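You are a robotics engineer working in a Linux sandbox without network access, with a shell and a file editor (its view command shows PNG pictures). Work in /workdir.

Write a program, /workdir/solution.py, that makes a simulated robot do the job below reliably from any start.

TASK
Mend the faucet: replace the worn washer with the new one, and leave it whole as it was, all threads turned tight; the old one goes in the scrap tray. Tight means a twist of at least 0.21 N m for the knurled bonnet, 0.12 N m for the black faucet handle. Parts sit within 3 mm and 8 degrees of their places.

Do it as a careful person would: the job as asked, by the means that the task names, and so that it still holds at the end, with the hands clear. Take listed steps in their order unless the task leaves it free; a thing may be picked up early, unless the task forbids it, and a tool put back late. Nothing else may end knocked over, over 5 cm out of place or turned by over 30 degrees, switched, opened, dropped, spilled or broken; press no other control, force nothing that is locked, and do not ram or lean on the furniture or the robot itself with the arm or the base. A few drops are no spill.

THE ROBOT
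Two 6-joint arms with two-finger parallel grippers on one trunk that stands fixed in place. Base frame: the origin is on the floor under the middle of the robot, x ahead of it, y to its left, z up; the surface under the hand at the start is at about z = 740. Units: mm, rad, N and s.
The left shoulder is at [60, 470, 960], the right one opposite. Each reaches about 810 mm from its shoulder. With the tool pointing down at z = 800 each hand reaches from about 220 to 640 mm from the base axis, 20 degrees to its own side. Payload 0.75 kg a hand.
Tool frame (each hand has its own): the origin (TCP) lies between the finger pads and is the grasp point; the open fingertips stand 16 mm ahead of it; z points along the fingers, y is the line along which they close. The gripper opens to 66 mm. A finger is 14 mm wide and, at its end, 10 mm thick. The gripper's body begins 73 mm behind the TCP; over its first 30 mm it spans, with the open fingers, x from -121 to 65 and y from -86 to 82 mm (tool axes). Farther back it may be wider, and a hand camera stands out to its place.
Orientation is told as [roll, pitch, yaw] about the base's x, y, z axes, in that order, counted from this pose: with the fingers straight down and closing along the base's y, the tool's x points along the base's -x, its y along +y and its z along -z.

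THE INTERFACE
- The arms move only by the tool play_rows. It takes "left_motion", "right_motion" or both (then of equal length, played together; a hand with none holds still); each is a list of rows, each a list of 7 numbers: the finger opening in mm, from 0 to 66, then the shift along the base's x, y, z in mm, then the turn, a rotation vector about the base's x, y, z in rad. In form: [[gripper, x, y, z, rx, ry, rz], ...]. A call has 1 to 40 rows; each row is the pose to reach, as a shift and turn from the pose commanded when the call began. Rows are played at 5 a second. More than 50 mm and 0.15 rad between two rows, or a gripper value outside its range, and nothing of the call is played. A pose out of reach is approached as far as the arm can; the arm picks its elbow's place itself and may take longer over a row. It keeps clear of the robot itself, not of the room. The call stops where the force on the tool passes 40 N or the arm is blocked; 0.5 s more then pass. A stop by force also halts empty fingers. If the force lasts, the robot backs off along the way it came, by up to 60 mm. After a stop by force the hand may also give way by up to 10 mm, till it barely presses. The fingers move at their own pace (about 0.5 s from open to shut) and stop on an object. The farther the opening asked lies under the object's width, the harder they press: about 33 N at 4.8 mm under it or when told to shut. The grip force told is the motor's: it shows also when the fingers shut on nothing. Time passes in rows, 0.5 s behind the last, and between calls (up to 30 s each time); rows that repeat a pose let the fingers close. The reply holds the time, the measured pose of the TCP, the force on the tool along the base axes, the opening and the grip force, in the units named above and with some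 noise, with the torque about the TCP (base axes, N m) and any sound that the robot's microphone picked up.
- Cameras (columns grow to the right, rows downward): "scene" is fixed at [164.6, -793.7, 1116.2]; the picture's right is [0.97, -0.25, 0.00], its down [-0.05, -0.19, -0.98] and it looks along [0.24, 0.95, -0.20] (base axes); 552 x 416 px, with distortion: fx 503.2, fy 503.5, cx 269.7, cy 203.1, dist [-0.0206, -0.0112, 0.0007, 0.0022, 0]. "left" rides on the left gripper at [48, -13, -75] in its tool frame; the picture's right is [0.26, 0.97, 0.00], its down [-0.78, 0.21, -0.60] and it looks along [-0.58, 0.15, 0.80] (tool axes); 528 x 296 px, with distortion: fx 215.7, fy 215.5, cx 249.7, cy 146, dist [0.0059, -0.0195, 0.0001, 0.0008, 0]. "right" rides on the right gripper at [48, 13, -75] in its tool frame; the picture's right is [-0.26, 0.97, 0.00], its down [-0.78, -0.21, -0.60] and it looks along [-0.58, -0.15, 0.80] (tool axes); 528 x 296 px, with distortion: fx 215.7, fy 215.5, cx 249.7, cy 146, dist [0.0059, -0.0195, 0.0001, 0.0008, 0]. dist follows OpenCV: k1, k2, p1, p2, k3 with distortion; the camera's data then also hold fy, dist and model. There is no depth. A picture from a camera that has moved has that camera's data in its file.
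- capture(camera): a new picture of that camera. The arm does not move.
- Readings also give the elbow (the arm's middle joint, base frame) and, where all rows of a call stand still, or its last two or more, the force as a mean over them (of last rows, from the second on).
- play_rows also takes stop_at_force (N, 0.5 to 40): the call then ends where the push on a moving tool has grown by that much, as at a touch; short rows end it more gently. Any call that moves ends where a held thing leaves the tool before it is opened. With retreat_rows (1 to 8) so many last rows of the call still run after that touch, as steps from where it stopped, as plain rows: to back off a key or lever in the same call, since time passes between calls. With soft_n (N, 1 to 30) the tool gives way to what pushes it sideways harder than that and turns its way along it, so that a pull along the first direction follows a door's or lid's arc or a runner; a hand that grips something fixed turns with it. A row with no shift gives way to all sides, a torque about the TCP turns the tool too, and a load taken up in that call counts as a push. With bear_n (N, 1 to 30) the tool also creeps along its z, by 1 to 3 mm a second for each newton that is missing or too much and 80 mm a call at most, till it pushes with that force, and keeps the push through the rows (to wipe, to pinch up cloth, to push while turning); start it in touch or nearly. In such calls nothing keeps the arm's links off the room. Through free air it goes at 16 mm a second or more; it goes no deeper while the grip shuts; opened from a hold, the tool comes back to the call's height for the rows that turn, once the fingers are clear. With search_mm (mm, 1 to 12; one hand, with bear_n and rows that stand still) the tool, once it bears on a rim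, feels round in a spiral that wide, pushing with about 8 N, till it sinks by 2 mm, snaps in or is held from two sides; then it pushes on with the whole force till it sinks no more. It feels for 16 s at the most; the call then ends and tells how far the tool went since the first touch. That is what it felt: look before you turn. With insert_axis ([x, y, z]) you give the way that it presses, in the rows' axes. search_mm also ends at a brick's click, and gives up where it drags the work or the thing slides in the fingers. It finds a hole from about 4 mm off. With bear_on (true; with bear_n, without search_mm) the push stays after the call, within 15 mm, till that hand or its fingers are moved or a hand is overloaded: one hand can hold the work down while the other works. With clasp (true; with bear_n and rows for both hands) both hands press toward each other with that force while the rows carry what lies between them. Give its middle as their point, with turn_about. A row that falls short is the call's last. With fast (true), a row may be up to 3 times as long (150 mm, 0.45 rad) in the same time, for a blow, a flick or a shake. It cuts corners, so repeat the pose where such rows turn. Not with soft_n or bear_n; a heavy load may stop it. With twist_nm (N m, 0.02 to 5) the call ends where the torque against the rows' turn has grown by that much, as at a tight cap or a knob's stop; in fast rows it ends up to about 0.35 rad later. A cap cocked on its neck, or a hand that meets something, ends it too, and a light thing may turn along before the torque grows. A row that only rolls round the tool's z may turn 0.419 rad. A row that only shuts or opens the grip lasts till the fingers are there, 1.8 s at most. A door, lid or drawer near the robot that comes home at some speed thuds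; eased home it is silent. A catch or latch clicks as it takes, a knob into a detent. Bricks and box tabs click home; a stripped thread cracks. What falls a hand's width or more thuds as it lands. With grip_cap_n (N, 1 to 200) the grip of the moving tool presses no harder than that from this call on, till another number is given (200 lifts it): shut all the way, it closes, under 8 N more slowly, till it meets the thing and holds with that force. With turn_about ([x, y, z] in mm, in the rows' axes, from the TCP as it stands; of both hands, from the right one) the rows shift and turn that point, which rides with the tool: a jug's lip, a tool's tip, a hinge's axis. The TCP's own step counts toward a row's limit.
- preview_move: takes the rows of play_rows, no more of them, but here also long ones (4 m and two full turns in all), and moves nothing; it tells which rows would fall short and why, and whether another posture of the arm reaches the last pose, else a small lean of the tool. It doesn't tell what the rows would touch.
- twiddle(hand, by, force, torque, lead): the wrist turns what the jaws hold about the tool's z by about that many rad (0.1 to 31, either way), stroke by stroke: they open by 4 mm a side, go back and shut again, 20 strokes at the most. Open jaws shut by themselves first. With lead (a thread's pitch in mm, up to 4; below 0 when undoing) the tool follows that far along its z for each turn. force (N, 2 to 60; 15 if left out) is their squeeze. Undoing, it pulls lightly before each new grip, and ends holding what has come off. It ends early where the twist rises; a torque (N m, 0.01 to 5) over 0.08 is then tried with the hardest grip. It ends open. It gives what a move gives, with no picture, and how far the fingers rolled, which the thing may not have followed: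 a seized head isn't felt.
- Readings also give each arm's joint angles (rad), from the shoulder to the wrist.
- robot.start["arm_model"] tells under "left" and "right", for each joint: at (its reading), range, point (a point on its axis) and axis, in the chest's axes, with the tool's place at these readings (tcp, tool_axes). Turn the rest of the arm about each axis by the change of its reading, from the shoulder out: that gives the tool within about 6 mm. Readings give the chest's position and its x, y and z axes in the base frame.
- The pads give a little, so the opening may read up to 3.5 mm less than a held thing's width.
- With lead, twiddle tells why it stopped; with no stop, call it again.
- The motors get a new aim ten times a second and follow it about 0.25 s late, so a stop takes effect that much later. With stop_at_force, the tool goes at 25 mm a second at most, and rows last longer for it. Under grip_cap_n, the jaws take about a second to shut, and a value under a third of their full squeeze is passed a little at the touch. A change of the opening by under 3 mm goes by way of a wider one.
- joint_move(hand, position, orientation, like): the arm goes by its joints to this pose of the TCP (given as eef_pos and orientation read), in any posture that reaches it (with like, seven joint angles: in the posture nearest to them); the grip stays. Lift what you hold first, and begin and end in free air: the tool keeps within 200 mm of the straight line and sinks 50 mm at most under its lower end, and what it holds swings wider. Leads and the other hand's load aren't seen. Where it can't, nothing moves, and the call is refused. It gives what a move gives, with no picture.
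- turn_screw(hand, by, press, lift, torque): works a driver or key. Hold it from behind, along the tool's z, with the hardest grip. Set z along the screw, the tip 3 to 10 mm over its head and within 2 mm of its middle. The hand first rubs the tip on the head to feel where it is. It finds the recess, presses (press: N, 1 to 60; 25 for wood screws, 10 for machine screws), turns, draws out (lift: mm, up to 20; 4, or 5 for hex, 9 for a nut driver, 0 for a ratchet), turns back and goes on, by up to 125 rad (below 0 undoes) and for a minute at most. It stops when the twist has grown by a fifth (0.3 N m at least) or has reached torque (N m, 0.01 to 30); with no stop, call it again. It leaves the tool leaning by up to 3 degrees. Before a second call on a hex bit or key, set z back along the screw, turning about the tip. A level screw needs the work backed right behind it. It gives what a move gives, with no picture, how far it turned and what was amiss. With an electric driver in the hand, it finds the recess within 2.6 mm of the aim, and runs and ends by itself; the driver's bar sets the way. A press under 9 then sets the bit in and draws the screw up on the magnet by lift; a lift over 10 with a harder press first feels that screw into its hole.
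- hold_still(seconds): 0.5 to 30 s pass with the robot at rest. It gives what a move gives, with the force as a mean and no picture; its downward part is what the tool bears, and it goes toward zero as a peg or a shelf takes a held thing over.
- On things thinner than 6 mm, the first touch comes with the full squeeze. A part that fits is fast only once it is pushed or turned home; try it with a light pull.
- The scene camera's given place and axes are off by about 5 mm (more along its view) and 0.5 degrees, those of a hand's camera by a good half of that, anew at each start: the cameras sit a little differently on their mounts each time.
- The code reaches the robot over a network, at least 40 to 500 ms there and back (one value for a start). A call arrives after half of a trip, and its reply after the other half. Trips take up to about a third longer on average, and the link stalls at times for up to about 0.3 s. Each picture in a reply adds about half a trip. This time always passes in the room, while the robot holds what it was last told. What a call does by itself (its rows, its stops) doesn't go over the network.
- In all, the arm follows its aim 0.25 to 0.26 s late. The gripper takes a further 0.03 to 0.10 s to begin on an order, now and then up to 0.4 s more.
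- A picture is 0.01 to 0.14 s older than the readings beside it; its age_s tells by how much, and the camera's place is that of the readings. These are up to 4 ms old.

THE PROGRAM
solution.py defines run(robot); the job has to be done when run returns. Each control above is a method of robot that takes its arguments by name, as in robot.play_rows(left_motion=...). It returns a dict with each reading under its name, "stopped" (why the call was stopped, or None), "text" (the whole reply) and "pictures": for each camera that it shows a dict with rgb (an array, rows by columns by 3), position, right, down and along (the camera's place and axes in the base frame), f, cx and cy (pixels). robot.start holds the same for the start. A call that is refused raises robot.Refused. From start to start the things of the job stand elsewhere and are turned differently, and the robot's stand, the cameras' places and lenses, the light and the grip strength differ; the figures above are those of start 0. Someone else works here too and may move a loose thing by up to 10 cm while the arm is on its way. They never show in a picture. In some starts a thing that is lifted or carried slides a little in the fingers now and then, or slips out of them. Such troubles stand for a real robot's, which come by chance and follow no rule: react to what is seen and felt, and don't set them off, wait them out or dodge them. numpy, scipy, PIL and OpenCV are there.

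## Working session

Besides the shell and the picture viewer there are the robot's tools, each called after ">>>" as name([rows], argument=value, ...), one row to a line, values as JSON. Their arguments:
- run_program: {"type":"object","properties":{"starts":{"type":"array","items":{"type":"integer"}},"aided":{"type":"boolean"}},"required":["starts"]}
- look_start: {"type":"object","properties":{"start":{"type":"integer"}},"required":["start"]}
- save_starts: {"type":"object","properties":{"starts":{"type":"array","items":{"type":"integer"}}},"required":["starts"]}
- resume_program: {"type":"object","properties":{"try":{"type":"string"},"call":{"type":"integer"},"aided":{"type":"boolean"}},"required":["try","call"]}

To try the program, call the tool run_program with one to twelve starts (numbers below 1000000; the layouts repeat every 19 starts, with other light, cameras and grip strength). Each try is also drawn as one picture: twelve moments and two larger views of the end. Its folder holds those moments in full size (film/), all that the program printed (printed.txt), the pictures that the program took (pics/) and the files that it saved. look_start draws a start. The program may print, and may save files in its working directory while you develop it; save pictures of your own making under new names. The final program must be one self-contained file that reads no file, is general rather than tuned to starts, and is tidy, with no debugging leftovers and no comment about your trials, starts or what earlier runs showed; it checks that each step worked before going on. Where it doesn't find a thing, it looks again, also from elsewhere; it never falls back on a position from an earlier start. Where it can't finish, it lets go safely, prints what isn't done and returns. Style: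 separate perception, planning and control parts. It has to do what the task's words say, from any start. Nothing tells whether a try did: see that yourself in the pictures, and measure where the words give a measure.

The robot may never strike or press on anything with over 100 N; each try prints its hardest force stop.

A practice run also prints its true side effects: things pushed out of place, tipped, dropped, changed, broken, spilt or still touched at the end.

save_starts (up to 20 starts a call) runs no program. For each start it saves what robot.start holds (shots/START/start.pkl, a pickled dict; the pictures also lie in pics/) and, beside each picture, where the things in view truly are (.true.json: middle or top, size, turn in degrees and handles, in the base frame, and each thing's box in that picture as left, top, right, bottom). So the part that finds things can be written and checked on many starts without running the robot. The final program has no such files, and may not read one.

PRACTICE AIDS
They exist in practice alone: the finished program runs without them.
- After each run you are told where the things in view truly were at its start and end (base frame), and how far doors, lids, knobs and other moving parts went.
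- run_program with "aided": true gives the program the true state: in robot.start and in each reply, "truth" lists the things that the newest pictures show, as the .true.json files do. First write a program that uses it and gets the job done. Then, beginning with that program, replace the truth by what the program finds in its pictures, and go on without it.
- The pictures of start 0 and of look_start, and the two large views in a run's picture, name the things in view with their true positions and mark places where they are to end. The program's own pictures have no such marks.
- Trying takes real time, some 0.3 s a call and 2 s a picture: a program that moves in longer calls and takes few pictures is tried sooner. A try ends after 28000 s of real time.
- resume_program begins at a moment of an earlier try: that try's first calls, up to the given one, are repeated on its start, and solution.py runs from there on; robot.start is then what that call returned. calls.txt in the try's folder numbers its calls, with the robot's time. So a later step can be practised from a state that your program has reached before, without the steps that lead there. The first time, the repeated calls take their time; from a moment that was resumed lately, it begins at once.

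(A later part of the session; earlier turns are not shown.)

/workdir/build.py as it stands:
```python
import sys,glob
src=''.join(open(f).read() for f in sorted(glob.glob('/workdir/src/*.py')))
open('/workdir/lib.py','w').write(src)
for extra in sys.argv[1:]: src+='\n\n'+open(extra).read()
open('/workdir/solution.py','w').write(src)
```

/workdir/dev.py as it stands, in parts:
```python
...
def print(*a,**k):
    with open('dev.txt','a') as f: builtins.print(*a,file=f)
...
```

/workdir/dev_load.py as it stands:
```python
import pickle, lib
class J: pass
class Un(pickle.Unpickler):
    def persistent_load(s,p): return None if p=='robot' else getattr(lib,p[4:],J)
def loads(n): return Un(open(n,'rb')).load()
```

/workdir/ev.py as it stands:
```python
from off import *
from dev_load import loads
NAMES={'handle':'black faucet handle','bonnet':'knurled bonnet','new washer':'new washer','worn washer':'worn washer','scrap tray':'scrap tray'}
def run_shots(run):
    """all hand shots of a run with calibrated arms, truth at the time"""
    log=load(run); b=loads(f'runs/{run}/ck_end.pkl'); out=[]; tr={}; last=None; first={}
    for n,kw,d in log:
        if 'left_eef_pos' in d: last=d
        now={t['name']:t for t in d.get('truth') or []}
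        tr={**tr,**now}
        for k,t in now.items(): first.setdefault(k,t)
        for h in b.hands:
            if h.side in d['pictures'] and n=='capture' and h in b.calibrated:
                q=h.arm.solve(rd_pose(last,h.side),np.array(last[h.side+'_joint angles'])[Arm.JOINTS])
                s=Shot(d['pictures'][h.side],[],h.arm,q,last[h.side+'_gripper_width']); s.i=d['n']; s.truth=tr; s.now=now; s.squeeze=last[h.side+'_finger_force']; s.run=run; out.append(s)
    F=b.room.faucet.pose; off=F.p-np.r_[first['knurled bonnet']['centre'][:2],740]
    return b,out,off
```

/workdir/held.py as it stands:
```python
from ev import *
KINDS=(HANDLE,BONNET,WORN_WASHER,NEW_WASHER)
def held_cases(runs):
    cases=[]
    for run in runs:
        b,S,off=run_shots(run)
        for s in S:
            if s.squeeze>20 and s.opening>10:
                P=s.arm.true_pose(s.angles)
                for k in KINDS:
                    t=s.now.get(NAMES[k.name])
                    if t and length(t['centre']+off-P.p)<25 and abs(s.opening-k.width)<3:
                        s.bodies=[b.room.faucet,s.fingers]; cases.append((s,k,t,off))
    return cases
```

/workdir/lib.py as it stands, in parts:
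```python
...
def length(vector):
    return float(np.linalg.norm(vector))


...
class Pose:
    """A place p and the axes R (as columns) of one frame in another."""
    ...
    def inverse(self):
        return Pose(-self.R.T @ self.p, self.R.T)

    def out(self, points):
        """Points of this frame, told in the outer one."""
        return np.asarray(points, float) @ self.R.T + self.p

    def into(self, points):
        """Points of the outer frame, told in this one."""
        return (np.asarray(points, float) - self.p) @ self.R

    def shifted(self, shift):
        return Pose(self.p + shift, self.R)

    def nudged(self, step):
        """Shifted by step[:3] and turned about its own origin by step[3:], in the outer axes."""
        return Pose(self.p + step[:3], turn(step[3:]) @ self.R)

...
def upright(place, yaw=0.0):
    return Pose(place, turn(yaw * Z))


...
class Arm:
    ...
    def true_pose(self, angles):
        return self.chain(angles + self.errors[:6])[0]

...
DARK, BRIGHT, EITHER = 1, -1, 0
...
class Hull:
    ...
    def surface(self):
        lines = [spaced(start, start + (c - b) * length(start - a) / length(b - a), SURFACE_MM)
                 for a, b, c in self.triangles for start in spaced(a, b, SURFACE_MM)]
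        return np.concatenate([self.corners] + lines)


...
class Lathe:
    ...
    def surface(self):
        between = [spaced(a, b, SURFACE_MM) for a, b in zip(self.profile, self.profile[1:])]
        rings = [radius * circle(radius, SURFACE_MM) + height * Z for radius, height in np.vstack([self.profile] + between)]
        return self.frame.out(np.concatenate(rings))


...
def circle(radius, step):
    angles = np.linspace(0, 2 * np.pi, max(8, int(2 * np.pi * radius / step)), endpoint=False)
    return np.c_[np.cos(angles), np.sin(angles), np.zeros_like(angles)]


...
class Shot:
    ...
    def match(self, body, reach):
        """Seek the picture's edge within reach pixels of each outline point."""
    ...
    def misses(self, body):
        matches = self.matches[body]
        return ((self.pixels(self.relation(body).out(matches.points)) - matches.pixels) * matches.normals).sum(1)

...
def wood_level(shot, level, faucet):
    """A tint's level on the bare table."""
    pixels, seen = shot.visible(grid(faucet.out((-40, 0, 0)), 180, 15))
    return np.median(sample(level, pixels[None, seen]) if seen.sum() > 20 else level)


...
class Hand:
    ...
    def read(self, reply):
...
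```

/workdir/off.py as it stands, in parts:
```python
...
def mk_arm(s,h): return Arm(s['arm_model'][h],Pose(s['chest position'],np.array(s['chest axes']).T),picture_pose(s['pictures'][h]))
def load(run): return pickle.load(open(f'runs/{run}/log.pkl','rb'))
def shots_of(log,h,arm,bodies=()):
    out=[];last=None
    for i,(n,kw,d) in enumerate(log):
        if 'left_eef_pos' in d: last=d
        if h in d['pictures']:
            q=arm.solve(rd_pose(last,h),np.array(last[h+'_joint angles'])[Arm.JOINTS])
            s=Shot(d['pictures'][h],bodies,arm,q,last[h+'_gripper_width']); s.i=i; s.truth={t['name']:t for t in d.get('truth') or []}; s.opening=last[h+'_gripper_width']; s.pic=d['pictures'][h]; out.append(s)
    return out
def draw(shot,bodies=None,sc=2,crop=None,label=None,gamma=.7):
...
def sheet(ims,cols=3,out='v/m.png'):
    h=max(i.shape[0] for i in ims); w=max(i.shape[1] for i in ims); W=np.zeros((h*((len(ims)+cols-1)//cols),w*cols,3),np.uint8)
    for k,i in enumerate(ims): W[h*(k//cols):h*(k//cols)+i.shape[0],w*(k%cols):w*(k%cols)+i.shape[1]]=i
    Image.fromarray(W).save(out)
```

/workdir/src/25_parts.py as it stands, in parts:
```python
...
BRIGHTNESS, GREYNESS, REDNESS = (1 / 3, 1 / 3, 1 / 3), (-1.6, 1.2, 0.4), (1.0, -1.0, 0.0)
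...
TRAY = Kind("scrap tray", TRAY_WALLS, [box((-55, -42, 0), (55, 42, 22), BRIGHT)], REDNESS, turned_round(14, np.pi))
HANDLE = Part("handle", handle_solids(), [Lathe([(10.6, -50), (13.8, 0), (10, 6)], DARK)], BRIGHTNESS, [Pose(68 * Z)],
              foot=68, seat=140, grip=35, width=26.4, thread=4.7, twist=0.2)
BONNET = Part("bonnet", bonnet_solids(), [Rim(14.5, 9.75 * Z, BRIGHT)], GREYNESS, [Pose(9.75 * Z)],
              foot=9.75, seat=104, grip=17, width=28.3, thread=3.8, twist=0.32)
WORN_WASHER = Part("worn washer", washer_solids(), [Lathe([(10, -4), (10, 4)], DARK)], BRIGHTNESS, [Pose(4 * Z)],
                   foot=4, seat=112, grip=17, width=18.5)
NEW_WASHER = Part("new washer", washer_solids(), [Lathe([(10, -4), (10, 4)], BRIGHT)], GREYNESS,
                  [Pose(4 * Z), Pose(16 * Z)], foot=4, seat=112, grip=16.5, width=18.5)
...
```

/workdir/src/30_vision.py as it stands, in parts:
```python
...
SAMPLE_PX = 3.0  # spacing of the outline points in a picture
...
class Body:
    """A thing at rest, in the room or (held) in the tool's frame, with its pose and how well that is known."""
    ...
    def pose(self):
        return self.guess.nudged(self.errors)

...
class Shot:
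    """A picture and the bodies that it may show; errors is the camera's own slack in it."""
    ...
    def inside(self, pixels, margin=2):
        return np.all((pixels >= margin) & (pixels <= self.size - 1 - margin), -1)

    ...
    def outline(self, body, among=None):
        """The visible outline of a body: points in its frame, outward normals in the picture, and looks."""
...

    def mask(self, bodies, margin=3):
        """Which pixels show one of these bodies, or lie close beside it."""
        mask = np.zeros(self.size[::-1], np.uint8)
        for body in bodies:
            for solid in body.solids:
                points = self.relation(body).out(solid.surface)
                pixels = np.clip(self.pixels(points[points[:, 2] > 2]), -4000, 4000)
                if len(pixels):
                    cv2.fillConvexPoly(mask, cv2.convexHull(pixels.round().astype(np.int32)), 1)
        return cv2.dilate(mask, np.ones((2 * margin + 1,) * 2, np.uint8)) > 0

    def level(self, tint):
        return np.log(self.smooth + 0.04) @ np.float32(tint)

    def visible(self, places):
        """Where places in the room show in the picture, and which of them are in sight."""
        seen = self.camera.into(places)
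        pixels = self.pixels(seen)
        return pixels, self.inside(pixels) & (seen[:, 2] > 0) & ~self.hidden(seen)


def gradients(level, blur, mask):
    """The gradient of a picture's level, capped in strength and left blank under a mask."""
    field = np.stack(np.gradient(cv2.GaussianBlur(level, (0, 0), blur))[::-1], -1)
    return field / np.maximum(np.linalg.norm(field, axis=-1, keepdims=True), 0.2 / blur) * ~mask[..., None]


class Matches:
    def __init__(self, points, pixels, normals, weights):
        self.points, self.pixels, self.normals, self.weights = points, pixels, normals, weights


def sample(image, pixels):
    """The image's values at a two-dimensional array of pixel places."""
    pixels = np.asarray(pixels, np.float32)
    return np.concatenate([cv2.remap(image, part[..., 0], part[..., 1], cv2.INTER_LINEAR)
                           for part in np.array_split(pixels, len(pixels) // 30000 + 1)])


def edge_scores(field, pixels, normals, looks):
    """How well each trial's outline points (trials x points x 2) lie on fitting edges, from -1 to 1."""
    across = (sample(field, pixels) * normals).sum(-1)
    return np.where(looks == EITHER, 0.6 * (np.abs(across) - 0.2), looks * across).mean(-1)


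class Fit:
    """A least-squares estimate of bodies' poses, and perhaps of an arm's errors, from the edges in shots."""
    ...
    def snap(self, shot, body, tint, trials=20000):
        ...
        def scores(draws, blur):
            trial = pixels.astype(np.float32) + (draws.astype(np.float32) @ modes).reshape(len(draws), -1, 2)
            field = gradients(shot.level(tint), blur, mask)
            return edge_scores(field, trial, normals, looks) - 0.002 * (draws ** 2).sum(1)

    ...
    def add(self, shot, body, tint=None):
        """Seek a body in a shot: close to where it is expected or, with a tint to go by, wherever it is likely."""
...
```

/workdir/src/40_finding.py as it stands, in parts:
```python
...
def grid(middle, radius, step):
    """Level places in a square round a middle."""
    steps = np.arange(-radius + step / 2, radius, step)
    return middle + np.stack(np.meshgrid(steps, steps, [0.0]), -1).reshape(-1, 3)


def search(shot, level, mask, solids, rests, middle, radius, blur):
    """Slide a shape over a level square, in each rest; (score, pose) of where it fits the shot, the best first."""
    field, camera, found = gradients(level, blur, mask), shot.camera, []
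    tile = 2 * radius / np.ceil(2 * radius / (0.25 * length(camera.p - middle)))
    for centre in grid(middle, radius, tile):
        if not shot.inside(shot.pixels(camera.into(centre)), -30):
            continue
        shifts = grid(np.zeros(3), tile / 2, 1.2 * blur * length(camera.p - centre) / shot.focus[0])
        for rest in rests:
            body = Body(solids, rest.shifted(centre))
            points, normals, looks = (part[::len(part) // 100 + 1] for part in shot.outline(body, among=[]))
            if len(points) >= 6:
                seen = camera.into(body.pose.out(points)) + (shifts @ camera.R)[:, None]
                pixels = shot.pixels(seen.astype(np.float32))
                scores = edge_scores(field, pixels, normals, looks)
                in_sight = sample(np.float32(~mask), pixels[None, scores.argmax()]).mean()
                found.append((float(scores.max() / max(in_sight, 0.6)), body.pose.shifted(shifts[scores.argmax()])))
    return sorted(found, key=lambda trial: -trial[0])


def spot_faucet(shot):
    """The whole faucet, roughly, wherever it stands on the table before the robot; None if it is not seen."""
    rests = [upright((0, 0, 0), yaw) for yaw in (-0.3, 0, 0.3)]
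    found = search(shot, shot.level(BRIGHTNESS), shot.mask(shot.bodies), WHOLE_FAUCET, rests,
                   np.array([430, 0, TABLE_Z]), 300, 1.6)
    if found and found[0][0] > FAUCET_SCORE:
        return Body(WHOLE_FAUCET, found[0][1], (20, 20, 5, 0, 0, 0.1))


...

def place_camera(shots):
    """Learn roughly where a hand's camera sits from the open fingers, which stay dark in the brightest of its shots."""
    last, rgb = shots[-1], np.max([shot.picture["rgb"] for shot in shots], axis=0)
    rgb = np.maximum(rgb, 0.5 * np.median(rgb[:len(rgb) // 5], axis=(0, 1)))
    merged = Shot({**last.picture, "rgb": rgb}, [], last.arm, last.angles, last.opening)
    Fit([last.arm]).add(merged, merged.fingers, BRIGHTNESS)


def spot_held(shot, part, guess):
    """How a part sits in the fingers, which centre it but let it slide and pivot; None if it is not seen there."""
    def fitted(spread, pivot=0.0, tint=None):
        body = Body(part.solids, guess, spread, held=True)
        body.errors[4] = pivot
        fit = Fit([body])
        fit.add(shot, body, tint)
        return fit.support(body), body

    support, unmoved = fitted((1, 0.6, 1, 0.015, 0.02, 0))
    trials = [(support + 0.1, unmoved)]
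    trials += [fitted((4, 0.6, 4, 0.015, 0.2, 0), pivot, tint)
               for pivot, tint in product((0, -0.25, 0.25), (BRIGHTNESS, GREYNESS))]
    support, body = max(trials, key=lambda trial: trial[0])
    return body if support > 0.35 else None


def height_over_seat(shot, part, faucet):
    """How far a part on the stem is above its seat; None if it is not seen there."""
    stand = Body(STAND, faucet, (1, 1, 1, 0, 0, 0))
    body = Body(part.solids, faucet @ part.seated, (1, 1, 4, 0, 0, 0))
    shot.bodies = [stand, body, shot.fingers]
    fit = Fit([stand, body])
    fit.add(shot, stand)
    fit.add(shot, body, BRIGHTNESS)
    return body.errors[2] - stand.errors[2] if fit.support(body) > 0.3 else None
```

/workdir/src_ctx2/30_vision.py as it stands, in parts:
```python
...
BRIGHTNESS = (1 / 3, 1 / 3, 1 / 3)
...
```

```bash
cd /workdir; python - <<'EOF'
p='src/30_vision.py'; s=open(p).read()
a=s.index('    def level(self, tint)'); b=s.index('    def visible(')
s=s[:a]+'''    def level(self, tint):
        return np.log(self.smooth + 0.04) @ np.float32(tint)

'''+s[b:]
a=s.index('def gradients'); b=s.index('class Matches')
s=s[:a]+'''def gradients(levels, blur, mask):
    """The gradients of one or two levels of a picture, capped in strength and left blank under a mask."""
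    field = np.concatenate([np.stack(np.gradient(cv2.GaussianBlur(level, (0, 0), blur))[::-1], -1) for level in levels], -1)
    return field / np.maximum(np.linalg.norm(field, axis=-1, keepdims=True), 0.2 / blur) * ~mask[..., None]


'''+s[b:]
s=s.replace('''    across = (sample(field, pixels) * normals).sum(-1)
    return np.where(looks == EITHER, 0.6 * (np.abs(across) - 0.2), looks * across).mean(-1)''','''    across = (sample(field, pixels).reshape(*pixels.shape[:2], -1, 2) * normals[:, None]).sum(-1)
    return np.where(looks == EITHER, 0.6 * (np.linalg.norm(across, axis=-1) - 0.2), looks * across[..., 0]).mean(-1)''')
s=s.replace("gradients(shot.level(tint), blur, mask)","gradients([shot.level(tint)], blur, mask)")
open(p,'w').write(s)
p='src/40_finding.py'; s=open(p).read()
s=s.replace("gradients(level, blur, mask)","gradients([level], blur, mask)")
a=s.index('def spot_held'); b=s.index('def height_over_seat')
s=s[:a]+'''def spot_held(shot, part, guess):
    """How a part sits in the fingers, which centre it but let it slide and pivot; None if it is not seen there."""
    def fitted(pose, spread):
        body = Body(part.solids, pose, spread, held=True)
        fit = Fit([body])
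        fit.add(shot, body)
        return fit.support(body), body

    field = gradients([shot.level(BRIGHTNESS), 0.7 * shot.level(GREYNESS)], 1.0, shot.mask([shot.fingers], 0))
    shifts = np.array([(x, 0, z) for x in np.arange(-10, 10.1, 0.5) for z in range(-10, 13)])
    moved = []
    for pivot in np.arange(-0.5, 0.5, 1.2 / max(part.foot, 17)):
        body = Body(part.solids, guess.nudged(np.r_[0, 0, 0, pivot * Y]), held=True)
        scores = slide(shot, field, body, shifts, [shot.fingers])[0] - (shifts ** 2).sum(1) / 8000 - pivot ** 2 / 20
        moved.append((scores.max(), body.pose.shifted(shifts[scores.argmax()])))
    support, unmoved = fitted(guess, (1, 0.6, 1, 0.015, 0.02, 0))
    trials = [fitted(pose, (2, 1, 2, 0.015, 0.05, 0)) for _, pose in sorted(moved, key=lambda trial: -trial[0])[:4]]
    support, body = max(trials + [(support + 0.05, unmoved)], key=lambda trial: trial[0])
    return body if support > 0.35 else None


'''+s[b:]
a=s.index('def search'); b=s.index('def spot_faucet')
s=s[:a]+'''def slide(shot, field, body, shifts, among=()):
    """The edge scores of a body's outline under each of some shifts, and where the outline then shows."""
    points, normals, looks = (part[::len(part) // 100 + 1] for part in shot.outline(body, among))
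    if len(points) < 6:
        return np.zeros(len(shifts)), np.zeros((len(shifts), 1, 2))
    relation = shot.relation(body)
    pixels = shot.pixels(np.float32(relation.out(points) + (shifts @ body.pose.R @ relation.R.T)[:, None]))
    return edge_scores(field, pixels, normals, looks), pixels


def search(shot, level, mask, solids, rests, middle, radius, blur):
    """Slide a shape over a level square, in each rest; (score, pose) of where it fits the shot, the best first."""
    field, camera, found = gradients([level], blur, mask), shot.camera, []
    tile = 2 * radius / np.ceil(2 * radius / (0.25 * length(camera.p - middle)))
    for centre in grid(middle, radius, tile):
        if not shot.inside(shot.pixels(camera.into(centre)), -30):
            continue
        shifts = grid(np.zeros(3), tile / 2, 1.2 * blur * length(camera.p - centre) / shot.focus[0])
        for rest in rests:
            scores, pixels = slide(shot, field, Body(solids, rest.shifted(centre)), shifts)
            in_sight = sample(np.float32(~mask), pixels[None, scores.argmax()]).mean()
            found.append((float(scores.max() / max(in_sight, 0.6)), rest.shifted(centre + shifts[scores.argmax()])))
    return sorted(found, key=lambda trial: -trial[0])


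'''+s[b:]
open(p,'w').write(s)
EOF
python build.py; OMP_NUM_THREADS=1 python t18.py | sed 's/  */ /g'
```

```text
start0 73 handle [ 1.3 0.1 -34.7] tilt [0.2 0.4] w 1 true 1 err [ 2.8 1.2 -1.6] sup 0.71 2.9s U -1.4/2 0.2/0 0.2/-0 0.1/0
start1 70 handle [ 0.8 -0. -33.8] tilt [ 0.2 -0.1] w 0 true 0 err [ 1.7 -1. -3.3] sup 0.75 3.6s U -0.0/0 -0.0/0 0.0/0 -0.0/0
start2 74 handle [ 1.2 0.1 -36.6] tilt [0.9 0.4] w 1 true 1 err [-0.1 0.4 -0.6] sup 0.75 2.6s M -0.0/-0 0.0/-0 -0.0/-0 0.0/0
start2 119 bonnet [-0. -0.2 7.7] tilt [0.5 0.8] w 1 true 1 err [-0.9 -1.1 0.4] sup 0.68 1.3s U -1.5/-2 -1.3/-2 -0.5/-3 -0.2/0
start2 141 worn washer [ 0.1 -0.2 12.3] tilt [-0.5 0.1] w 0 true 0 err [-1.4 0.2 -0.1] sup 0.88 1.0s U 0.4/-1 0.1/0 0.2/0 0.4/2
start2 183 new washer [ 2. 1.4 11.7] tilt [24.2 -0. ] w 25 true 0 err [ 8.4 -0.3 2.3] sup 0.46 0.9s M 1.8/-11 0.4/-0 1.1/1 0.4/-3
start2 185 new washer [ 1.9 1.9 12.5] tilt [21.6 0.2] w 5 true 18 err [-1.6 -5.4 2.4] sup 0.52 1.0s M -0.3/3 0.2/-1 -0.3/2 -0.4/3
start5 71 handle [ 0.3 0.1 -33. ] tilt [-1.9 1.6] w 3 true 3 err [-1.3 0.4 -0.8] sup 0.64 1.9s M -0.2/0 -0.5/1 -0.3/1 -0.3/1
start5 116 bonnet [ 4.2 -0.2 13.3] tilt [-11.1 0.3] w 11 true 11 err [-1.1 -0.1 -0.2] sup 0.63 0.8s M -0.1/-3 -0.1/0 -1.0/-2 0.0/-0
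start5 136 worn washer [ 0.1 -0.4 12. ] tilt [0.5 0. ] w 0 true 1 err [-0.4 1.9 0.4] sup 0.80 0.7s U -0.1/5 -0.1/5 -0.4/5 1.1/-5
start5 155 new washer [-0.3 -0.2 12.7] tilt [17.4 -0.1] w 1 true 0 err [ 0.9 -1.2 -2.9] sup 0.85 0.7s U 0.2/7 0.2/6 0.3/6 -0.0/-4
start5 157 new washer [-0.9 0. 13.1] tilt [16.4 -0.2] w 0 true 1 err [ 0.2 0.4 -2.2] sup 0.87 1.1s U -0.3/1 -1.7/9 -1.0/9 0.1/-1
start5 161 new washer [-0.4 -0. 12.5] tilt [16.6 -0. ] w 2 true 2 err [-0.1 0. -2.3] sup 0.80 1.1s U 0.2/9 0.2/8 0.6/6 0.2/-0
start9 86 handle [ 0.9 0. -33.2] tilt [0.2 0.3] w 1 true 1 err [ 3.3 -0.7 -0.4] sup 0.80 2.9s U -0.0/0 -0.0/0 0.1/-1 -0.0/0
start9 131 bonnet [ 0.8 -0.1 6.6] tilt [ 0.2 -0.1] w 0 true 0 err [-2.1 -3.1 -0.3] sup 0.78 1.1s M 0.2/-0 0.0/-0 0.1/-0 0.1/-0
start9 155 worn washer [ 0.4 -0.3 11.7] tilt [0.1 0. ] w 12 true 12 err [ 2.8 -1.4 -0.3] sup 0.85 1.0s U -0.3/7 -0.1/31 -0.4/32 0.2/0
start11 72 handle [ 1.4 -0. -32.6] tilt [ 0.6 -0. ] w 1 true 1 err [ 0.8 -0.3 -0.9] sup 0.73 2.5s U -0.0/0 -0.0/0 -0.0/0 -0.0/0
start11 125 bonnet [-0.2 -0.2 6.6] tilt [0.5 0.5] w 1 true 1 err [0.2 0.2 0.5] sup 0.72 1.3s U -2.2/-1 -0.1/0 0.1/0 -0.0/0
start11 149 worn washer [-0.3 -0.4 13. ] tilt [0. 0.1] w 0 true 0 err [-0.2 -0.4 1. ] sup 0.93 1.0s U -0.2/1 -0.3/1 -0.1/0 -0.3/1
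start11 153 worn washer [-0.3 -0.4 13.1] tilt [0.2 0.1] w 0 true 1 err [ 0.1 -0.5 1.6] sup 0.94 1.0s U -0.1/0 -0.3/1 -0.1/0 -0.0/-0
start11 159 worn washer [ 0.1 -0.2 11.8] tilt [-0.4 0. ] w 1 true 1 err [ 0.8 0.1 -0.1] sup 0.88 1.1s U 0.2/-1 -0.2/29 -0.2/30 0.1/0
start11 178 new washer [ 0.3 0.2 14. ] tilt [-0.9 0. ] w 1 true 0 err [ 0.4 -0.3 -2.5] sup 0.79 0.9s U 1.0/-4 0.0/-2 0.0/-2 -0.1/-1
start11 180 new washer [ 0.4 0.2 13.8] tilt [-0.5 -0.1] w 20 true 20 err [ 0.7 -0.3 -1.6] sup 0.87 0.9s U -0.4/1 -0.3/0 -6.8/28 -0.2/-0
```

```bash
cd /workdir; sed -n '/^def spot_held/,/^def height_over/p' src/40_finding.py
cat > t24.py <<'EOF'
from ev import *
ims=[]
for st in (2,9):
    b,S,off=run_shots(f'012_start{st}')
    L=[s for s in S if s.arm is b.hands[0].arm]
    print([(s.i,s.opening) for s in L])
    for s in L[:1]+L[-5:-3]:
        s.bodies=[s.fingers]; s.match(s.fingers,3); print(st,s.i,s.support(s.fingers),np.abs(s.misses(s.fingers)).mean())
        ims.append(draw(s,[s.fingers],3,(140,60,350,230),gamma=.5))
sheet(ims,3)
EOF
OMP_NUM_THREADS=1 python t24.py
```

```text
def spot_held(shot, part, guess):
    """How a part sits in the fingers, which centre it but let it slide and pivot; None if it is not seen there."""
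    def fitted(pose, spread):
        body = Body(part.solids, pose, spread, held=True)
        fit = Fit([body])
        fit.add(shot, body)
        return fit.support(body), body

    field = gradients([shot.level(BRIGHTNESS), 0.7 * shot.level(GREYNESS)], 1.0, shot.mask([shot.fingers], 0))
    shifts = np.array([(x, 0, z) for x in np.arange(-10, 10.1, 0.5) for z in range(-10, 13)])
    moved = []
    for pivot in np.arange(-0.5, 0.5, 1.2 / max(part.foot, 17)):
        body = Body(part.solids, guess.nudged(np.r_[0, 0, 0, pivot * Y]), held=True)
        scores = slide(shot, field, body, shifts, [shot.fingers])[0] - (shifts ** 2).sum(1) / 8000 - pivot ** 2 / 20
        moved.append((scores.max(), body.pose.shifted(shifts[scores.argmax()])))
    support, unmoved = fitted(guess, (1, 0.6, 1, 0.015, 0.02, 0))
    trials = [fitted(pose, (2, 1, 2, 0.015, 0.05, 0)) for _, pose in sorted(moved, key=lambda trial: -trial[0])[:4]]
    support, body = max(trials + [(support + 0.05, unmoved)], key=lambda trial: trial[0])
    return body if support > 0.35 else None


def height_over_seat(shot, part, faucet):
[(158, 66.0), (160, 66.0), (162, 66.0), (164, 66.0), (166, 66.0), (168, 66.0), (170, 66.0), (172, 66.0), (175, 42.8), (183, 18.5), (185, 18.5), (219, 42.6), (221, 42.6), (223, 42.6), (226, 42.6), (228, 42.6), (243, 19.6), (246, 19.6)]
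2 158 (93.65206674598477, 113) 0.5344200817039307
2 223 (34.44636385821576, 118) 1.6963471109874806
2 226 (34.001602889348746, 118) 1.666318913845587
[(168, 66.0), (170, 66.0), (172, 66.0), (174, 66.0), (176, 66.0), (178, 66.0), (180, 66.0), (182, 66.0), (185, 43.1), (193, 19.5)]
9 168 (105.56106215131284, 110) 0.22721737389885874
9 178 (102.41580204277241, 110) 0.2855403758774014
9 180 (107.16707667155985, 110) 0.2306928401247408
```

View /workdir/v/m.png

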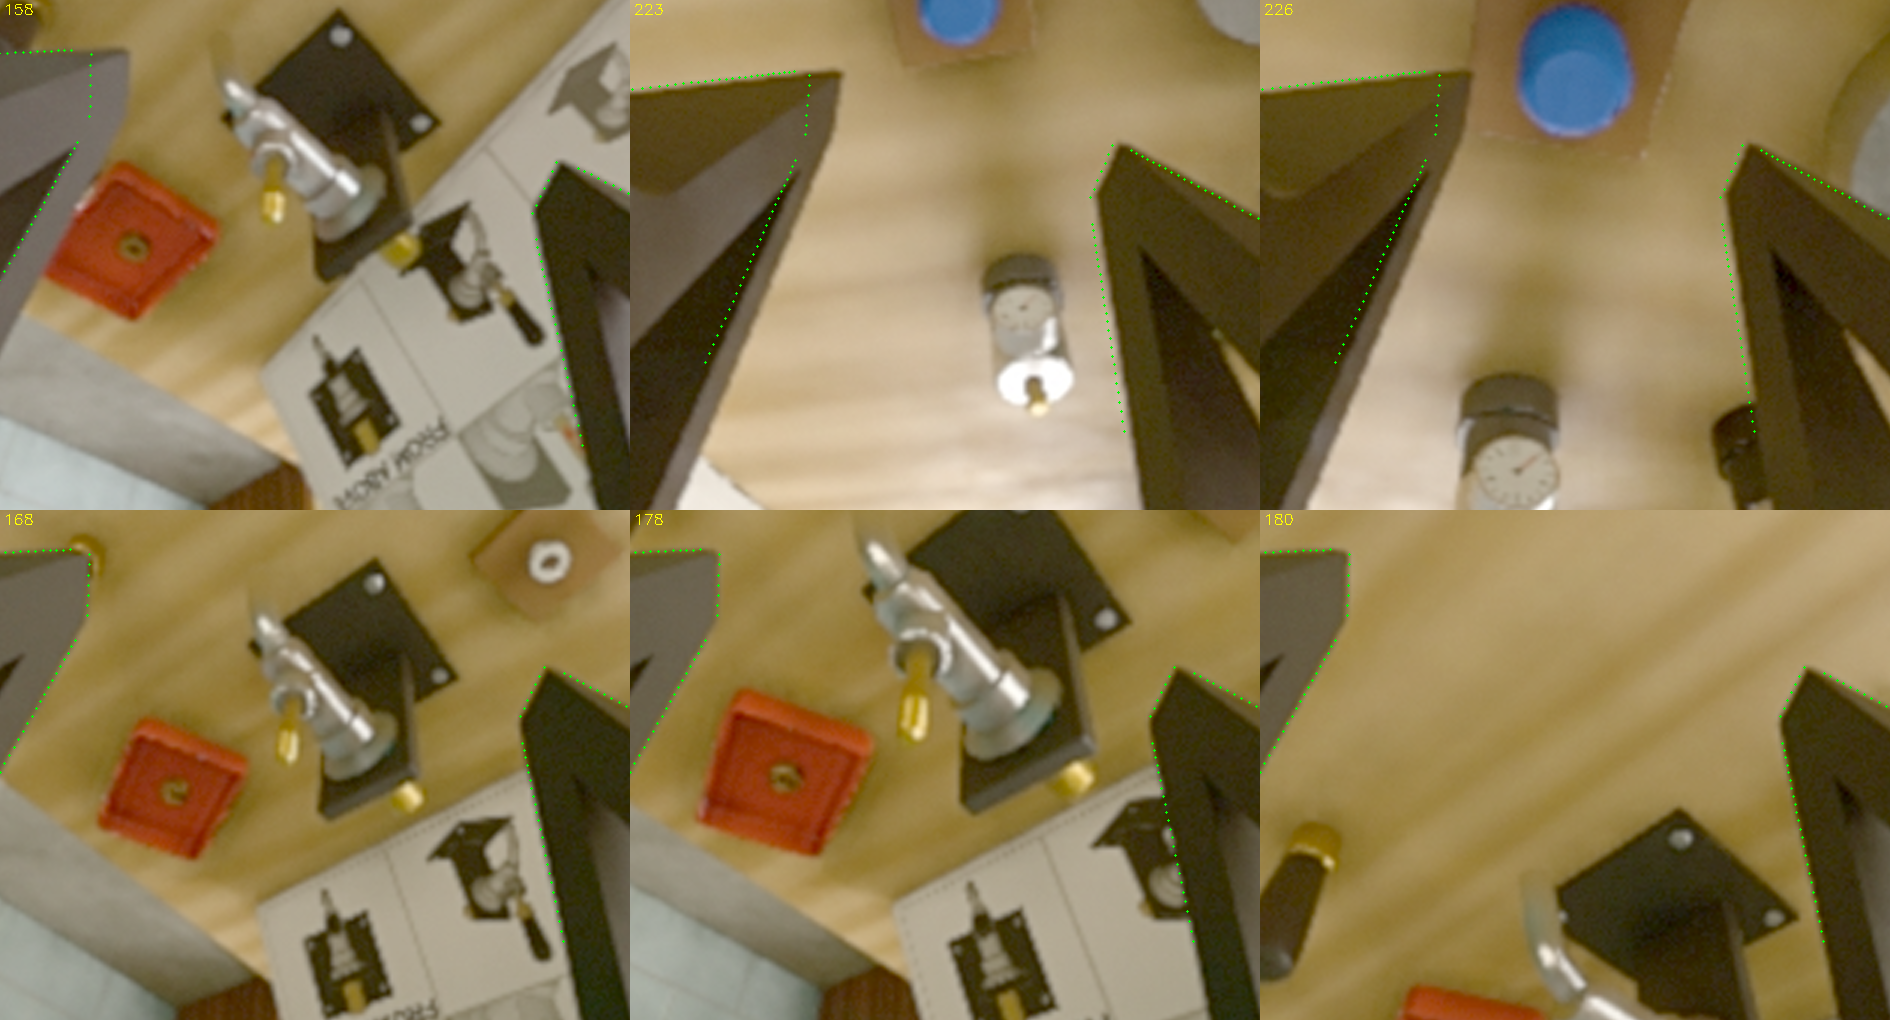

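```bash
cd /workdir; python - <<'EOF'
p='src/40_finding.py'; s=open(p).read()
a=s.index('def place_camera'); b=s.index('def spot_held')
s=s[:a]+'''def place_camera(wide, narrow):
    """Learn roughly where a hand's camera sits, from what changes in its picture as the fingers close in."""
    change = np.abs(np.log(wide.smooth + 0.04) - np.log(narrow.smooth + 0.04)).max(2, keepdims=True)
    rgb = np.repeat(np.interp(change, (0.15, 0.4), (200, 50)), 3, axis=2)
    shot = Shot({**narrow.picture, "rgb": rgb}, [], narrow.arm, narrow.angles, narrow.opening)
    Fit([shot.arm]).add(shot, shot.fingers, BRIGHTNESS)


'''+s[b:]
s=s.replace('''        fit.add(shot, body)
        return fit.support(body), body
''','''        fit.add(shot, body)
        return shot.evidence(body), body
''').replace('''    support, unmoved = fitted(guess''','''    evidence, unmoved = fitted(guess''').replace('''    support, body = max(trials + [(support + 0.05, unmoved)], key=lambda trial: trial[0])
    return body if support > 0.35 else None''','''    body = max(trials + [(1.08 * evidence, unmoved)], key=lambda trial: trial[0])[1]
    found, count = shot.support(body)
    return body if found > 0.35 * count else None''').replace("[:4]]","[:6]]")
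open(p,'w').write(s)
p='src/30_vision.py'; s=open(p).read()
s=s.replace('''    def mask(self, bodies''','''    def evidence(self, body):
        """How much of the picture's edges a body's outline explains; what it covers twice counts once."""
        matches = self.matches[body]
        fits = matches.weights * np.exp(-self.misses(body) ** 2)
        near = np.linalg.norm(matches.pixels[:, None] - matches.pixels, axis=2) / SAMPLE_PX
        return float((fits / np.maximum(1, np.maximum(1 - near, 0).sum(1)) - 0.2).sum())

    def mask(self, bodies''')
open(p,'w').write(s)
EOF
python build.py
cat > t25.py <<'EOF'
from off import *
for st in (1,4,5,8,11,14,17,20):
    log=load(f'011_start{st}'); h='left' if st in(1,20) else 'right'
    ref,F=pickle.load(open(f'v/cal{st}.pkl','rb')) if os.path.exists(f'v/cal{st}.pkl') else (None,None)
    arm=mk_arm(log[0][2],h); S=shots_of(log,h,arm)
    k=next(i for i,s in enumerate(S) if s.opening<60)
    out=[]
    for j in (k,k+1):
        arm.errors[:]=0; place_camera(S[k-1],S[j]); sup=[]
        for s in S[1:8]+S[k:k+3]:
            s.match(s.fingers,3); a,b=s.support(s.fingers); sup.append(a/b)
        out.append('w%.0f mv%.3f %s sup %.2f'%(S[j].opening,np.abs(S[j].angles-S[k-1].angles).max(),arm.errors[6:9],np.mean(sup)))
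    print(st,*out,'ref',ref and ref.errors[6:9])
EOF
OMP_NUM_THREADS=1 python t25.py; OMP_NUM_THREADS=1 python t18.py | sed 's/  */ /g' | sed 's/ err \[[^]]*\]//'
```

```text
1 w48 mv0.007 [ 3.52 -1.63 -6.14] sup 0.36 w32 mv0.003 [ 4.25 -1.73 -5.44] sup 0.44 ref [0.41 2.5  3.24]
4 w48 mv0.006 [ 1.83  4.33 -6.64] sup 0.32 w32 mv0.005 [ 3.21  3.83 -1.3 ] sup 0.58 ref [2.87 3.12 0.8 ]
5 w48 mv0.006 [-5.86 -0.66 -2.37] sup 0.26 w32 mv0.008 [-4.8  -1.11  2.42] sup 0.70 ref [-5.36 -1.44  3.83]
8 w48 mv0.013 [-3.71 -0.49 -7.55] sup 0.18 w32 mv0.015 [-3.02 -0.95 -1.91] sup 0.60 ref [-2.89 -1.79 -0.29]
11 w48 mv0.011 [-4.85  1.22 -6.66] sup 0.35 w32 mv0.005 [-3.67  1.16 -3.02] sup 0.51 ref [-3.86  0.9  -0.13]
14 w48 mv0.006 [ 2.62  0.04 -5.48] sup 0.54 w32 mv0.006 [ 2.58  0.02 -4.95] sup 0.55 ref [ 2.25  0.82 -2.46]
17 w48 mv0.008 [  0.55  -0.27 -13.93] sup 0.13 w32 mv0.015 [ 0.81 -0.9  -7.11] sup 0.81 ref [ 0.33 -1.21 -5.8 ]
20 w48 mv0.008 [ 2.81 -2.49 -4.44] sup 0.50 w32 mv0.007 [ 4.86 -2.98 -9.15] sup 0.48 ref [1.45 1.45 1.63]
start0 73 handle [ 1.3 0.1 -34.7] tilt [0.2 0.4] w 1 true 1 sup 0.71 3.2s U 0.1/0 -1.9/2 -1.5/2 0.1/0
start1 70 handle [ 0.8 -0. -33.8] tilt [ 0.2 -0.1] w 0 true 0 sup 0.75 3.5s U -0.0/0 -0.0/0 -0.0/0 0.0/0
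start2 74 handle [ 1. 0. -36.6] tilt [0.7 0.3] w 1 true 1 sup 0.73 3.3s M 0.0/0 0.0/0 -0.0/0 0.0/0
start2 119 bonnet [-0. -0.2 7.7] tilt [0.5 0.8] w 1 true 1 sup 0.68 1.7s U -1.5/-2 -1.3/-2 -0.2/0 -0.2/0
start2 141 worn washer [ 0.1 -0.2 12.3] tilt [-0.5 0.1] w 0 true 0 sup 0.88 1.2s U 0.4/-1 0.3/-1 0.3/-1 0.3/-1
start2 183 new washer [ 3.4 1.1 10.5] tilt [12.6 0.2] w 13 true 0 sup 0.42 1.2s M -0.5/1 -4.4/-35 -0.2/1 -1.9/8
start2 185 new washer [ 1.9 1.9 12.5] tilt [21.6 0.2] w 5 true 18 sup 0.52 1.1s M -0.3/3 0.2/-1 -0.3/2 -0.4/3
start5 71 handle [ 0.7 0.2 -33.2] tilt [-1.3 1.8] w 3 true 3 sup 0.70 3.3s M 0.1/-0 0.1/-0 0.0/-0 0.0/-0
start5 116 bonnet [ 4.2 -0.2 13.3] tilt [-11.1 0.3] w 11 true 11 sup 0.63 1.6s M 0.1/-0 0.0/-0 -0.0/0 -0.0/0
start5 136 worn washer [ 0.3 -0.4 12. ] tilt [5.6 0.1] w 5 true 1 sup 0.85 1.1s M 0.1/-0 0.1/-0 -0.2/0 1.3/-10
start5 155 new washer [-0.3 -0.2 12.7] tilt [17.4 -0.1] w 1 true 0 sup 0.85 1.0s U 0.4/4 0.3/4 0.4/3 -0.0/-4
start5 157 new washer [-0.9 0. 13.1] tilt [16.4 -0.2] w 0 true 1 sup 0.87 1.3s U 0.1/-1 0.1/-1 0.1/-1 0.1/-1
start5 161 new washer [-0.3 0. 12.2] tilt [14.6 -0.1] w 1 true 2 sup 0.78 1.2s M -0.0/-1 0.0/2 -0.1/-0 -0.1/-1
start9 86 handle [ 0.9 0. -33.2] tilt [0.2 0.3] w 1 true 1 sup 0.80 3.0s U -0.0/0 -0.0/0 -0.0/0 -0.0/0
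start9 131 bonnet [ 0.9 -0.1 6.4] tilt [0. 0.1] w 0 true 0 sup 0.76 1.4s M 0.0/-0 -0.1/0 -0.0/0 -0.0/0
start9 155 worn washer [ 0.4 -0.3 11.7] tilt [0.1 0. ] w 12 true 12 sup 0.85 1.0s U -0.3/7 -0.0/5 -0.1/30 0.4/-1
start11 72 handle [ 1.4 -0. -32.6] tilt [ 0.6 -0. ] w 1 true 1 sup 0.73 2.7s U -0.0/0 -0.0/-0 -0.0/0 -0.0/0
start11 125 bonnet [-0.2 -0.2 6.6] tilt [0.5 0.5] w 1 true 1 sup 0.72 1.3s U -0.1/-4 -0.1/0 0.1/0 -0.0/0
start11 149 worn washer [-0.3 -0.4 13. ] tilt [0. 0.1] w 0 true 0 sup 0.93 1.0s U -0.2/1 -0.1/0 -0.1/0 -0.2/1
start11 153 worn washer [-0.3 -0.4 13.1] tilt [0.2 0.1] w 0 true 1 sup 0.94 1.2s U -0.1/0 -0.1/0 -0.1/0 -0.0/-0
start11 159 worn washer [ 0.1 -0.2 11.8] tilt [-0.4 0. ] w 1 true 1 sup 0.88 0.7s U 0.2/-1 -0.2/6 0.1/1 0.1/0
start11 178 new washer [ 0.3 0.2 14. ] tilt [-0.9 0. ] w 1 true 0 sup 0.79 1.1s U 0.0/-2 0.0/-2 0.0/-2 -0.1/-1
start11 180 new washer [ 0.4 0.2 13.8] tilt [-0.5 -0.1] w 20 true 20 sup 0.87 1.3s U -0.3/0 -0.3/0 -0.3/0 -0.2/-0
```

```bash
cd /workdir; sed -i 's/np.interp(change, (0.15, 0.4), (200, 50))/np.interp(change, (0.2, 0.9), (200, 50))/' src/40_finding.py; python build.py
cat > t25.py <<'EOF'
from off import *
for st in (1,4,5,8,11,14,17,20):
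    log=load(f'011_start{st}'); h='left' if st in(1,20) else 'right'
    ref,F=pickle.load(open(f'v/cal{st}.pkl','rb')) if os.path.exists(f'v/cal{st}.pkl') else (None,None)
    arm=mk_arm(log[0][2],h); S=shots_of(log,h,arm)
    k=next(i for i,s in enumerate(S) if s.opening<60)
    out=[]
    for j in (k+1,k+2):
        arm.errors[:]=0; place_camera(S[k-1],S[j]); sup=[]; e0=arm.errors[6:9].copy()
        f=Fit([arm]); f.add(S[j],S[j].fingers); f.add(S[k-1],S[k-1].fingers)
        for s in S[1:8]+S[k:k+3]:
            s.match(s.fingers,3); a,b=s.support(s.fingers); sup.append(a/b)
        out.append('w%.0f %s %s sup %.2f'%(S[j].opening,e0,arm.errors[6:9],np.mean(sup)))
    print(st,*out,'ref',ref and ref.errors[6:9])
EOF
OMP_NUM_THREADS=1 python t25.py
```

```text
1 w32 [1.33 0.07 2.79] [ 1.82 -0.27  0.29] sup 0.63 w19 [ 2.6  -1.06 -0.93] [ 3.   -1.42 -3.3 ] sup 0.81 ref [0.41 2.5  3.24]
4 w32 [-1.05  8.12  2.75] [-1.39  4.89  6.68] sup 0.33 w19 [2.17 3.04 2.44] [2.89 3.29 0.65] sup 0.81 ref [2.87 3.12 0.8 ]
5 w32 [-5.33 -1.25  3.9 ] [-5.38 -1.22  3.87] sup 0.86 w19 [-5.83 -1.77  5.39] [-5.39 -1.31  3.84] sup 0.86 ref [-5.36 -1.44  3.83]
8 w32 [-3.49 -1.27  0.31] [-3.17 -1.5  -0.42] sup 0.80 w20 [-3.97 -1.84  2.78] [-3.2  -1.41 -0.38] sup 0.81 ref [-2.89 -1.79 -0.29]
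11 w32 [-3.95  0.82 -1.17] [-3.98  0.72 -0.49] sup 0.86 w20 [-3.63  0.39 -1.31] [-4.04  0.59 -0.46] sup 0.85 ref [-3.86  0.9  -0.13]
14 w32 [ 1.71 -0.18 -2.24] [ 2.05 -0.11 -2.68] sup 0.79 w19 [ 1.29 -0.7  -0.42] [ 2.07  0.25 -2.69] sup 0.80 ref [ 2.25  0.82 -2.46]
17 w32 [ 0.21 -1.11 -4.72] [ 0.43 -1.15 -5.87] sup 0.87 w19 [-2.26 -2.27  1.45] [ 0.41 -1.05 -5.78] sup 0.88 ref [ 0.33 -1.21 -5.8 ]
20 w32 [ 3.86 -2.68 -5.79] [ 2.31 -1.   -1.11] sup 0.63 w19 [ 1.71 -1.44 -0.63] [ 3.41 -2.52 -4.93] sup 0.87 ref [1.45 1.45 1.63]
```

```bash
cd /workdir; cat > t26.py <<'EOF'
from ev import *
import sys
rows=[]
def truth_body(k,t,off):
    c=np.array(t['centre'])+off
    if k is TRAY: return Body(k.solids,upright(c-11*Z,np.radians(t['yaw'])))
    return Body(k.solids,upright(c+(31*Z if k is HANDLE else 0)))
for run in sys.argv[2:]:
    b,S,off=run_shots(run); F=b.room.faucet
    for s in S:
        if s.i<27 and s.i%6: continue
        if run in('012_start2','012_start9') and s.arm is b.hands[0].arm and s.i%4==2: continue
        P=s.arm.true_pose(s.angles)
        B={k:truth_body(k,s.truth[NAMES[k.name]],off) for k in (TRAY,HANDLE,BONNET,NEW_WASHER,WORN_WASHER) if NAMES[k.name] in s.truth}
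        for k,body in B.items():
            if k is not TRAY and s.squeeze>20 and length(body.pose.p-P.p)<40: B[k]=Body(k.solids,P.inverse()@body.pose,held=True)
        for k in (NEW_WASHER,BONNET,HANDLE):
            ontable=k in B and not B[k].held and B[k].pose.p[2]<(770 if k is not HANDLE else 815)
            if k is not NEW_WASHER and not ontable: continue
            s.bodies=[F,s.fingers]+[v for kk,v in B.items() if kk is not k or not ontable]
            level,look=s.level(k.tint),k.face[0].look; wood=wood_level(s,level,F.pose)
            lv=np.minimum(level,wood+.2) if look==DARK else np.maximum(level,wood-.2)
            cam=s.camera; mid=cam.p+cam.R@np.array([0,-.2,1])*min(300,(cam.p[2]-F.pose.p[2])/max(.3,-(cam.R@np.array([0,-.2,1]))[2])); mid[2]=F.pose.p[2]
            D=length(cam.p-mid); size=np.ptp(Body(k.solids,Pose()).surface[:,0])*s.focus[0]/D
            found=search(s,lv,s.mask(s.bodies,2),k.face,k.rests,mid,min(200,D*.8),np.clip(size/18,1.1,3))
            seen=[]; T=B[k].pose.p if ontable else None
            if T is not None and s.visible((T+(4 if k is NEW_WASHER else 10)*Z)[None])[1][0] and np.abs(T-mid)[:2].max()<min(200,D*.8): rows.append((run,s.i,k.name,'V',length(cam.p-T)))
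            for sc,pose in found[:12]:
                if sc<.3 or any(length((pose.p-q)[:2])<15 for q in seen) or F.pose.into(pose.p)[0]>135: continue
                seen.append(pose.p); body=Body(k.solids,pose,(10,10,3,0,0,.1)); f=Fit([body]); f.add(s,body)
                r={NEW_WASHER:7.5,BONNET:10,HANDLE:5}[k]; top={NEW_WASHER:4,BONNET:9.75,HANDLE:-25}[k]
                px,vis=s.visible(pose.out(r*circle(r,2)+top*Z))
                col=[float(np.median(sample(s.level(t),px[None,vis]))-wood_level(s,s.level(t),F.pose)) if vis.any() else 0 for t in (BRIGHTNESS,GREYNESS,REDNESS)]
                good=T is not None and length((pose.p-T)[:2])<(15 if k is not HANDLE else 20)
                rows.append((run,s.i,k.name,'T' if good else 'F',length(cam.p-pose.p),sc,f.support(body),col,vis.mean(),F.pose.into(pose.p),(body.pose.p-T) if good else None))
pickle.dump(rows,open(sys.argv[1],'wb'))
EOF
(OMP_NUM_THREADS=1 python t26.py v/r1.pkl 012_start0 012_start2 012_start11 & OMP_NUM_THREADS=1 python t26.py v/r2.pkl 012_start1 012_start5 012_start9; wait)
cat > t27.py <<'EOF'
import pickle,numpy as np
np.set_printoptions(linewidth=200,suppress=True,precision=2)
R=pickle.load(open('v/r1.pkl','rb'))+pickle.load(open('v/r2.pkl','rb'))
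for k in ('new washer','bonnet','handle'):
    V={(r[0],r[1]):r[4] for r in R if r[2]==k and r[3]=='V'}; T=[r for r in R if r[2]==k and r[3]=='T']; F=[r for r in R if r[2]==k and r[3]=='F']
    print('==',k,'visible',len(V),'true',len(T),'false',len(F),'missed',[(a[9:],b,int(d)) for (a,b),d in V.items() if not any(t[:2]==(a,b) for t in T)])
    A=np.array([[r[4],r[5],r[6],*r[7],r[8]] for r in T]); print('true pct 0,5,25,50,95,100 of dist score sup bri grey red vis'); print(np.percentile(A,[0,5,25,50,95,100],axis=0))
    for r in sorted(F,key=lambda r:-r[5]-r[6])[:9]: print('F',r[0][9:],r[1],'d%.0f sc %.2f sup %.2f'%r[4:7],np.array(r[7]),'%.1f'%r[8],r[9].round())
EOF
python t27.py
```

```text
== new washer visible 47 true 50 false 78 missed [('5', 81, 278)]
true pct 0,5,25,50,95,100 of dist score sup bri grey red vis
[[127.77   0.32   0.28  -0.27   0.13  -0.24   0.7 ]
 [138.81   0.36   0.33   0.16   0.37  -0.23   0.86]
 [189.52   0.47   0.68   0.52   0.46  -0.22   1.  ]
 [257.51   0.72   0.73   0.74   0.55  -0.2    1.  ]
 [399.35   0.91   0.92   1.     0.64  -0.12   1.  ]
 [460.61   0.98   0.97   1.29   0.65  -0.03   1.  ]]
F 9 47 d252 sc 0.97 sup 0.81 [-0.64  1.74 -0.89] 1.0 [-34. 381.  16.]
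F 2 216 d251 sc 0.97 sup 0.78 [-0.54  1.62 -0.79] 1.0 [-33. 380.  16.]
F 0 31 d370 sc 0.97 sup 0.77 [-0.56  1.69 -0.8 ] 1.0 [-28. 394.  16.]
F 2 214 d478 sc 0.99 sup 0.72 [-0.06  1.23 -0.49] 1.0 [-30. 389.  16.]
F 2 228 d136 sc 1.00 sup 0.70 [ 0.1   2.42 -1.2 ] 1.0 [-40. 398.  16.]
F 9 47 d284 sc 0.98 sup 0.68 [-0.61  1.56 -0.77] 1.0 [-19. 407.   4.]
F 9 185 d137 sc 1.00 sup 0.63 [-0.22  2.76 -1.38] 1.0 [-22. 383.  16.]
F 2 216 d281 sc 0.98 sup 0.64 [-0.61  1.75 -0.87] 1.0 [-20. 405.   4.]
F 9 164 d307 sc 0.99 sup 0.63 [-0.37  1.59 -0.79] 1.0 [-33. 386.  16.]
== bonnet visible 10 true 12 false 50 missed []
true pct 0,5,25,50,95,100 of dist score sup bri grey red vis
[[190.97   0.34   0.53  -0.41   0.31  -0.19   0.23]
 [196.43   0.41   0.53  -0.25   0.33  -0.19   0.65]
 [231.5    0.55   0.6    0.29   0.46  -0.19   1.  ]
 [244.6    0.64   0.62   0.57   0.53  -0.18   1.  ]
 [359.48   0.71   0.75   0.74   0.57  -0.11   1.  ]
 [394.43   0.71   0.77   0.76   0.58  -0.08   1.  ]]
F 2 214 d478 sc 0.92 sup 0.23 [-0.22  1.21 -0.48] 1.0 [-33. 386.  10.]
F 9 164 d309 sc 0.74 sup 0.36 [-0.3   1.23 -0.59] 1.0 [-33. 384.  10.]
F 2 243 d150 sc 0.88 sup 0.21 [ 0.05  2.45 -1.23] 1.0 [-15. 417.  10.]
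F 5 155 d145 sc 0.40 sup 0.64 [ 0.13  0.43 -0.16] 0.2 [-76.  41.  10.]
F 9 193 d161 sc 0.81 sup 0.22 [-0.62  2.91 -1.47] 1.0 [ -5. 357.  10.]
F 9 168 d403 sc 0.64 sup 0.37 [ 0.54  0.57 -0.2 ] 0.6 [ 58. 125.  10.]
F 2 216 d248 sc 0.62 sup 0.33 [-0.67  1.76 -0.88] 1.0 [-34. 374.  10.]
F 11 180 d261 sc 0.34 sup 0.58 [ 0.54  0.65 -0.24] 0.5 [-22. -53.  10.]
F 2 152 d289 sc 0.58 sup 0.31 [-0.54  1.89 -0.84] 1.0 [-42. 379.  10.]
== handle visible 13 true 16 false 70 missed []
true pct 0,5,25,50,95,100 of dist score sup bri grey red vis
[[115.55   0.34   0.27  -1.51  -0.35  -0.09   0.33]
 [131.82   0.44   0.32  -1.44  -0.2   -0.01   0.63]
 [177.63   0.67   0.75  -1.3   -0.05   0.03   1.  ]
 [219.67   0.71   0.81  -1.17  -0.03   0.06   1.  ]
 [283.99   0.89   0.93  -0.93   0.12   0.13   1.  ]
 [295.6    0.91   0.94  -0.72   0.28   0.15   1.  ]]
F 9 176 d293 sc 0.62 sup 0.65 [-0.89 -0.01 -0.  ] 0.3 [132. -28.  68.]
F 2 216 d325 sc 0.37 sup 0.70 [0 0 0] 0.0 [-140.  496.   68.]
F 9 176 d250 sc 0.51 sup 0.55 [-1.46  0.19 -0.08] 0.3 [ 85. -27.  68.]
F 9 164 d318 sc 0.60 sup 0.39 [-0.77  2.7  -1.66] 1.0 [-142.  460.   68.]
F 2 172 d160 sc 0.54 sup 0.45 [-0.43  0.28 -0.06] 0.2 [-41. 130.  68.]
F 2 168 d175 sc 0.50 sup 0.46 [-1.21  0.32 -0.09] 1.0 [47. 45. 68.]
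F 2 168 d156 sc 0.55 sup 0.40 [-1.13  0.46 -0.15] 1.0 [ 1. 45. 68.]
F 2 216 d261 sc 0.54 sup 0.39 [0 0 0] 0.0 [ 49. 353.  68.]
F 5 161 d195 sc 0.41 sup 0.52 [-0.47 -0.18  0.03] 0.5 [-74.  -9.  68.]
```

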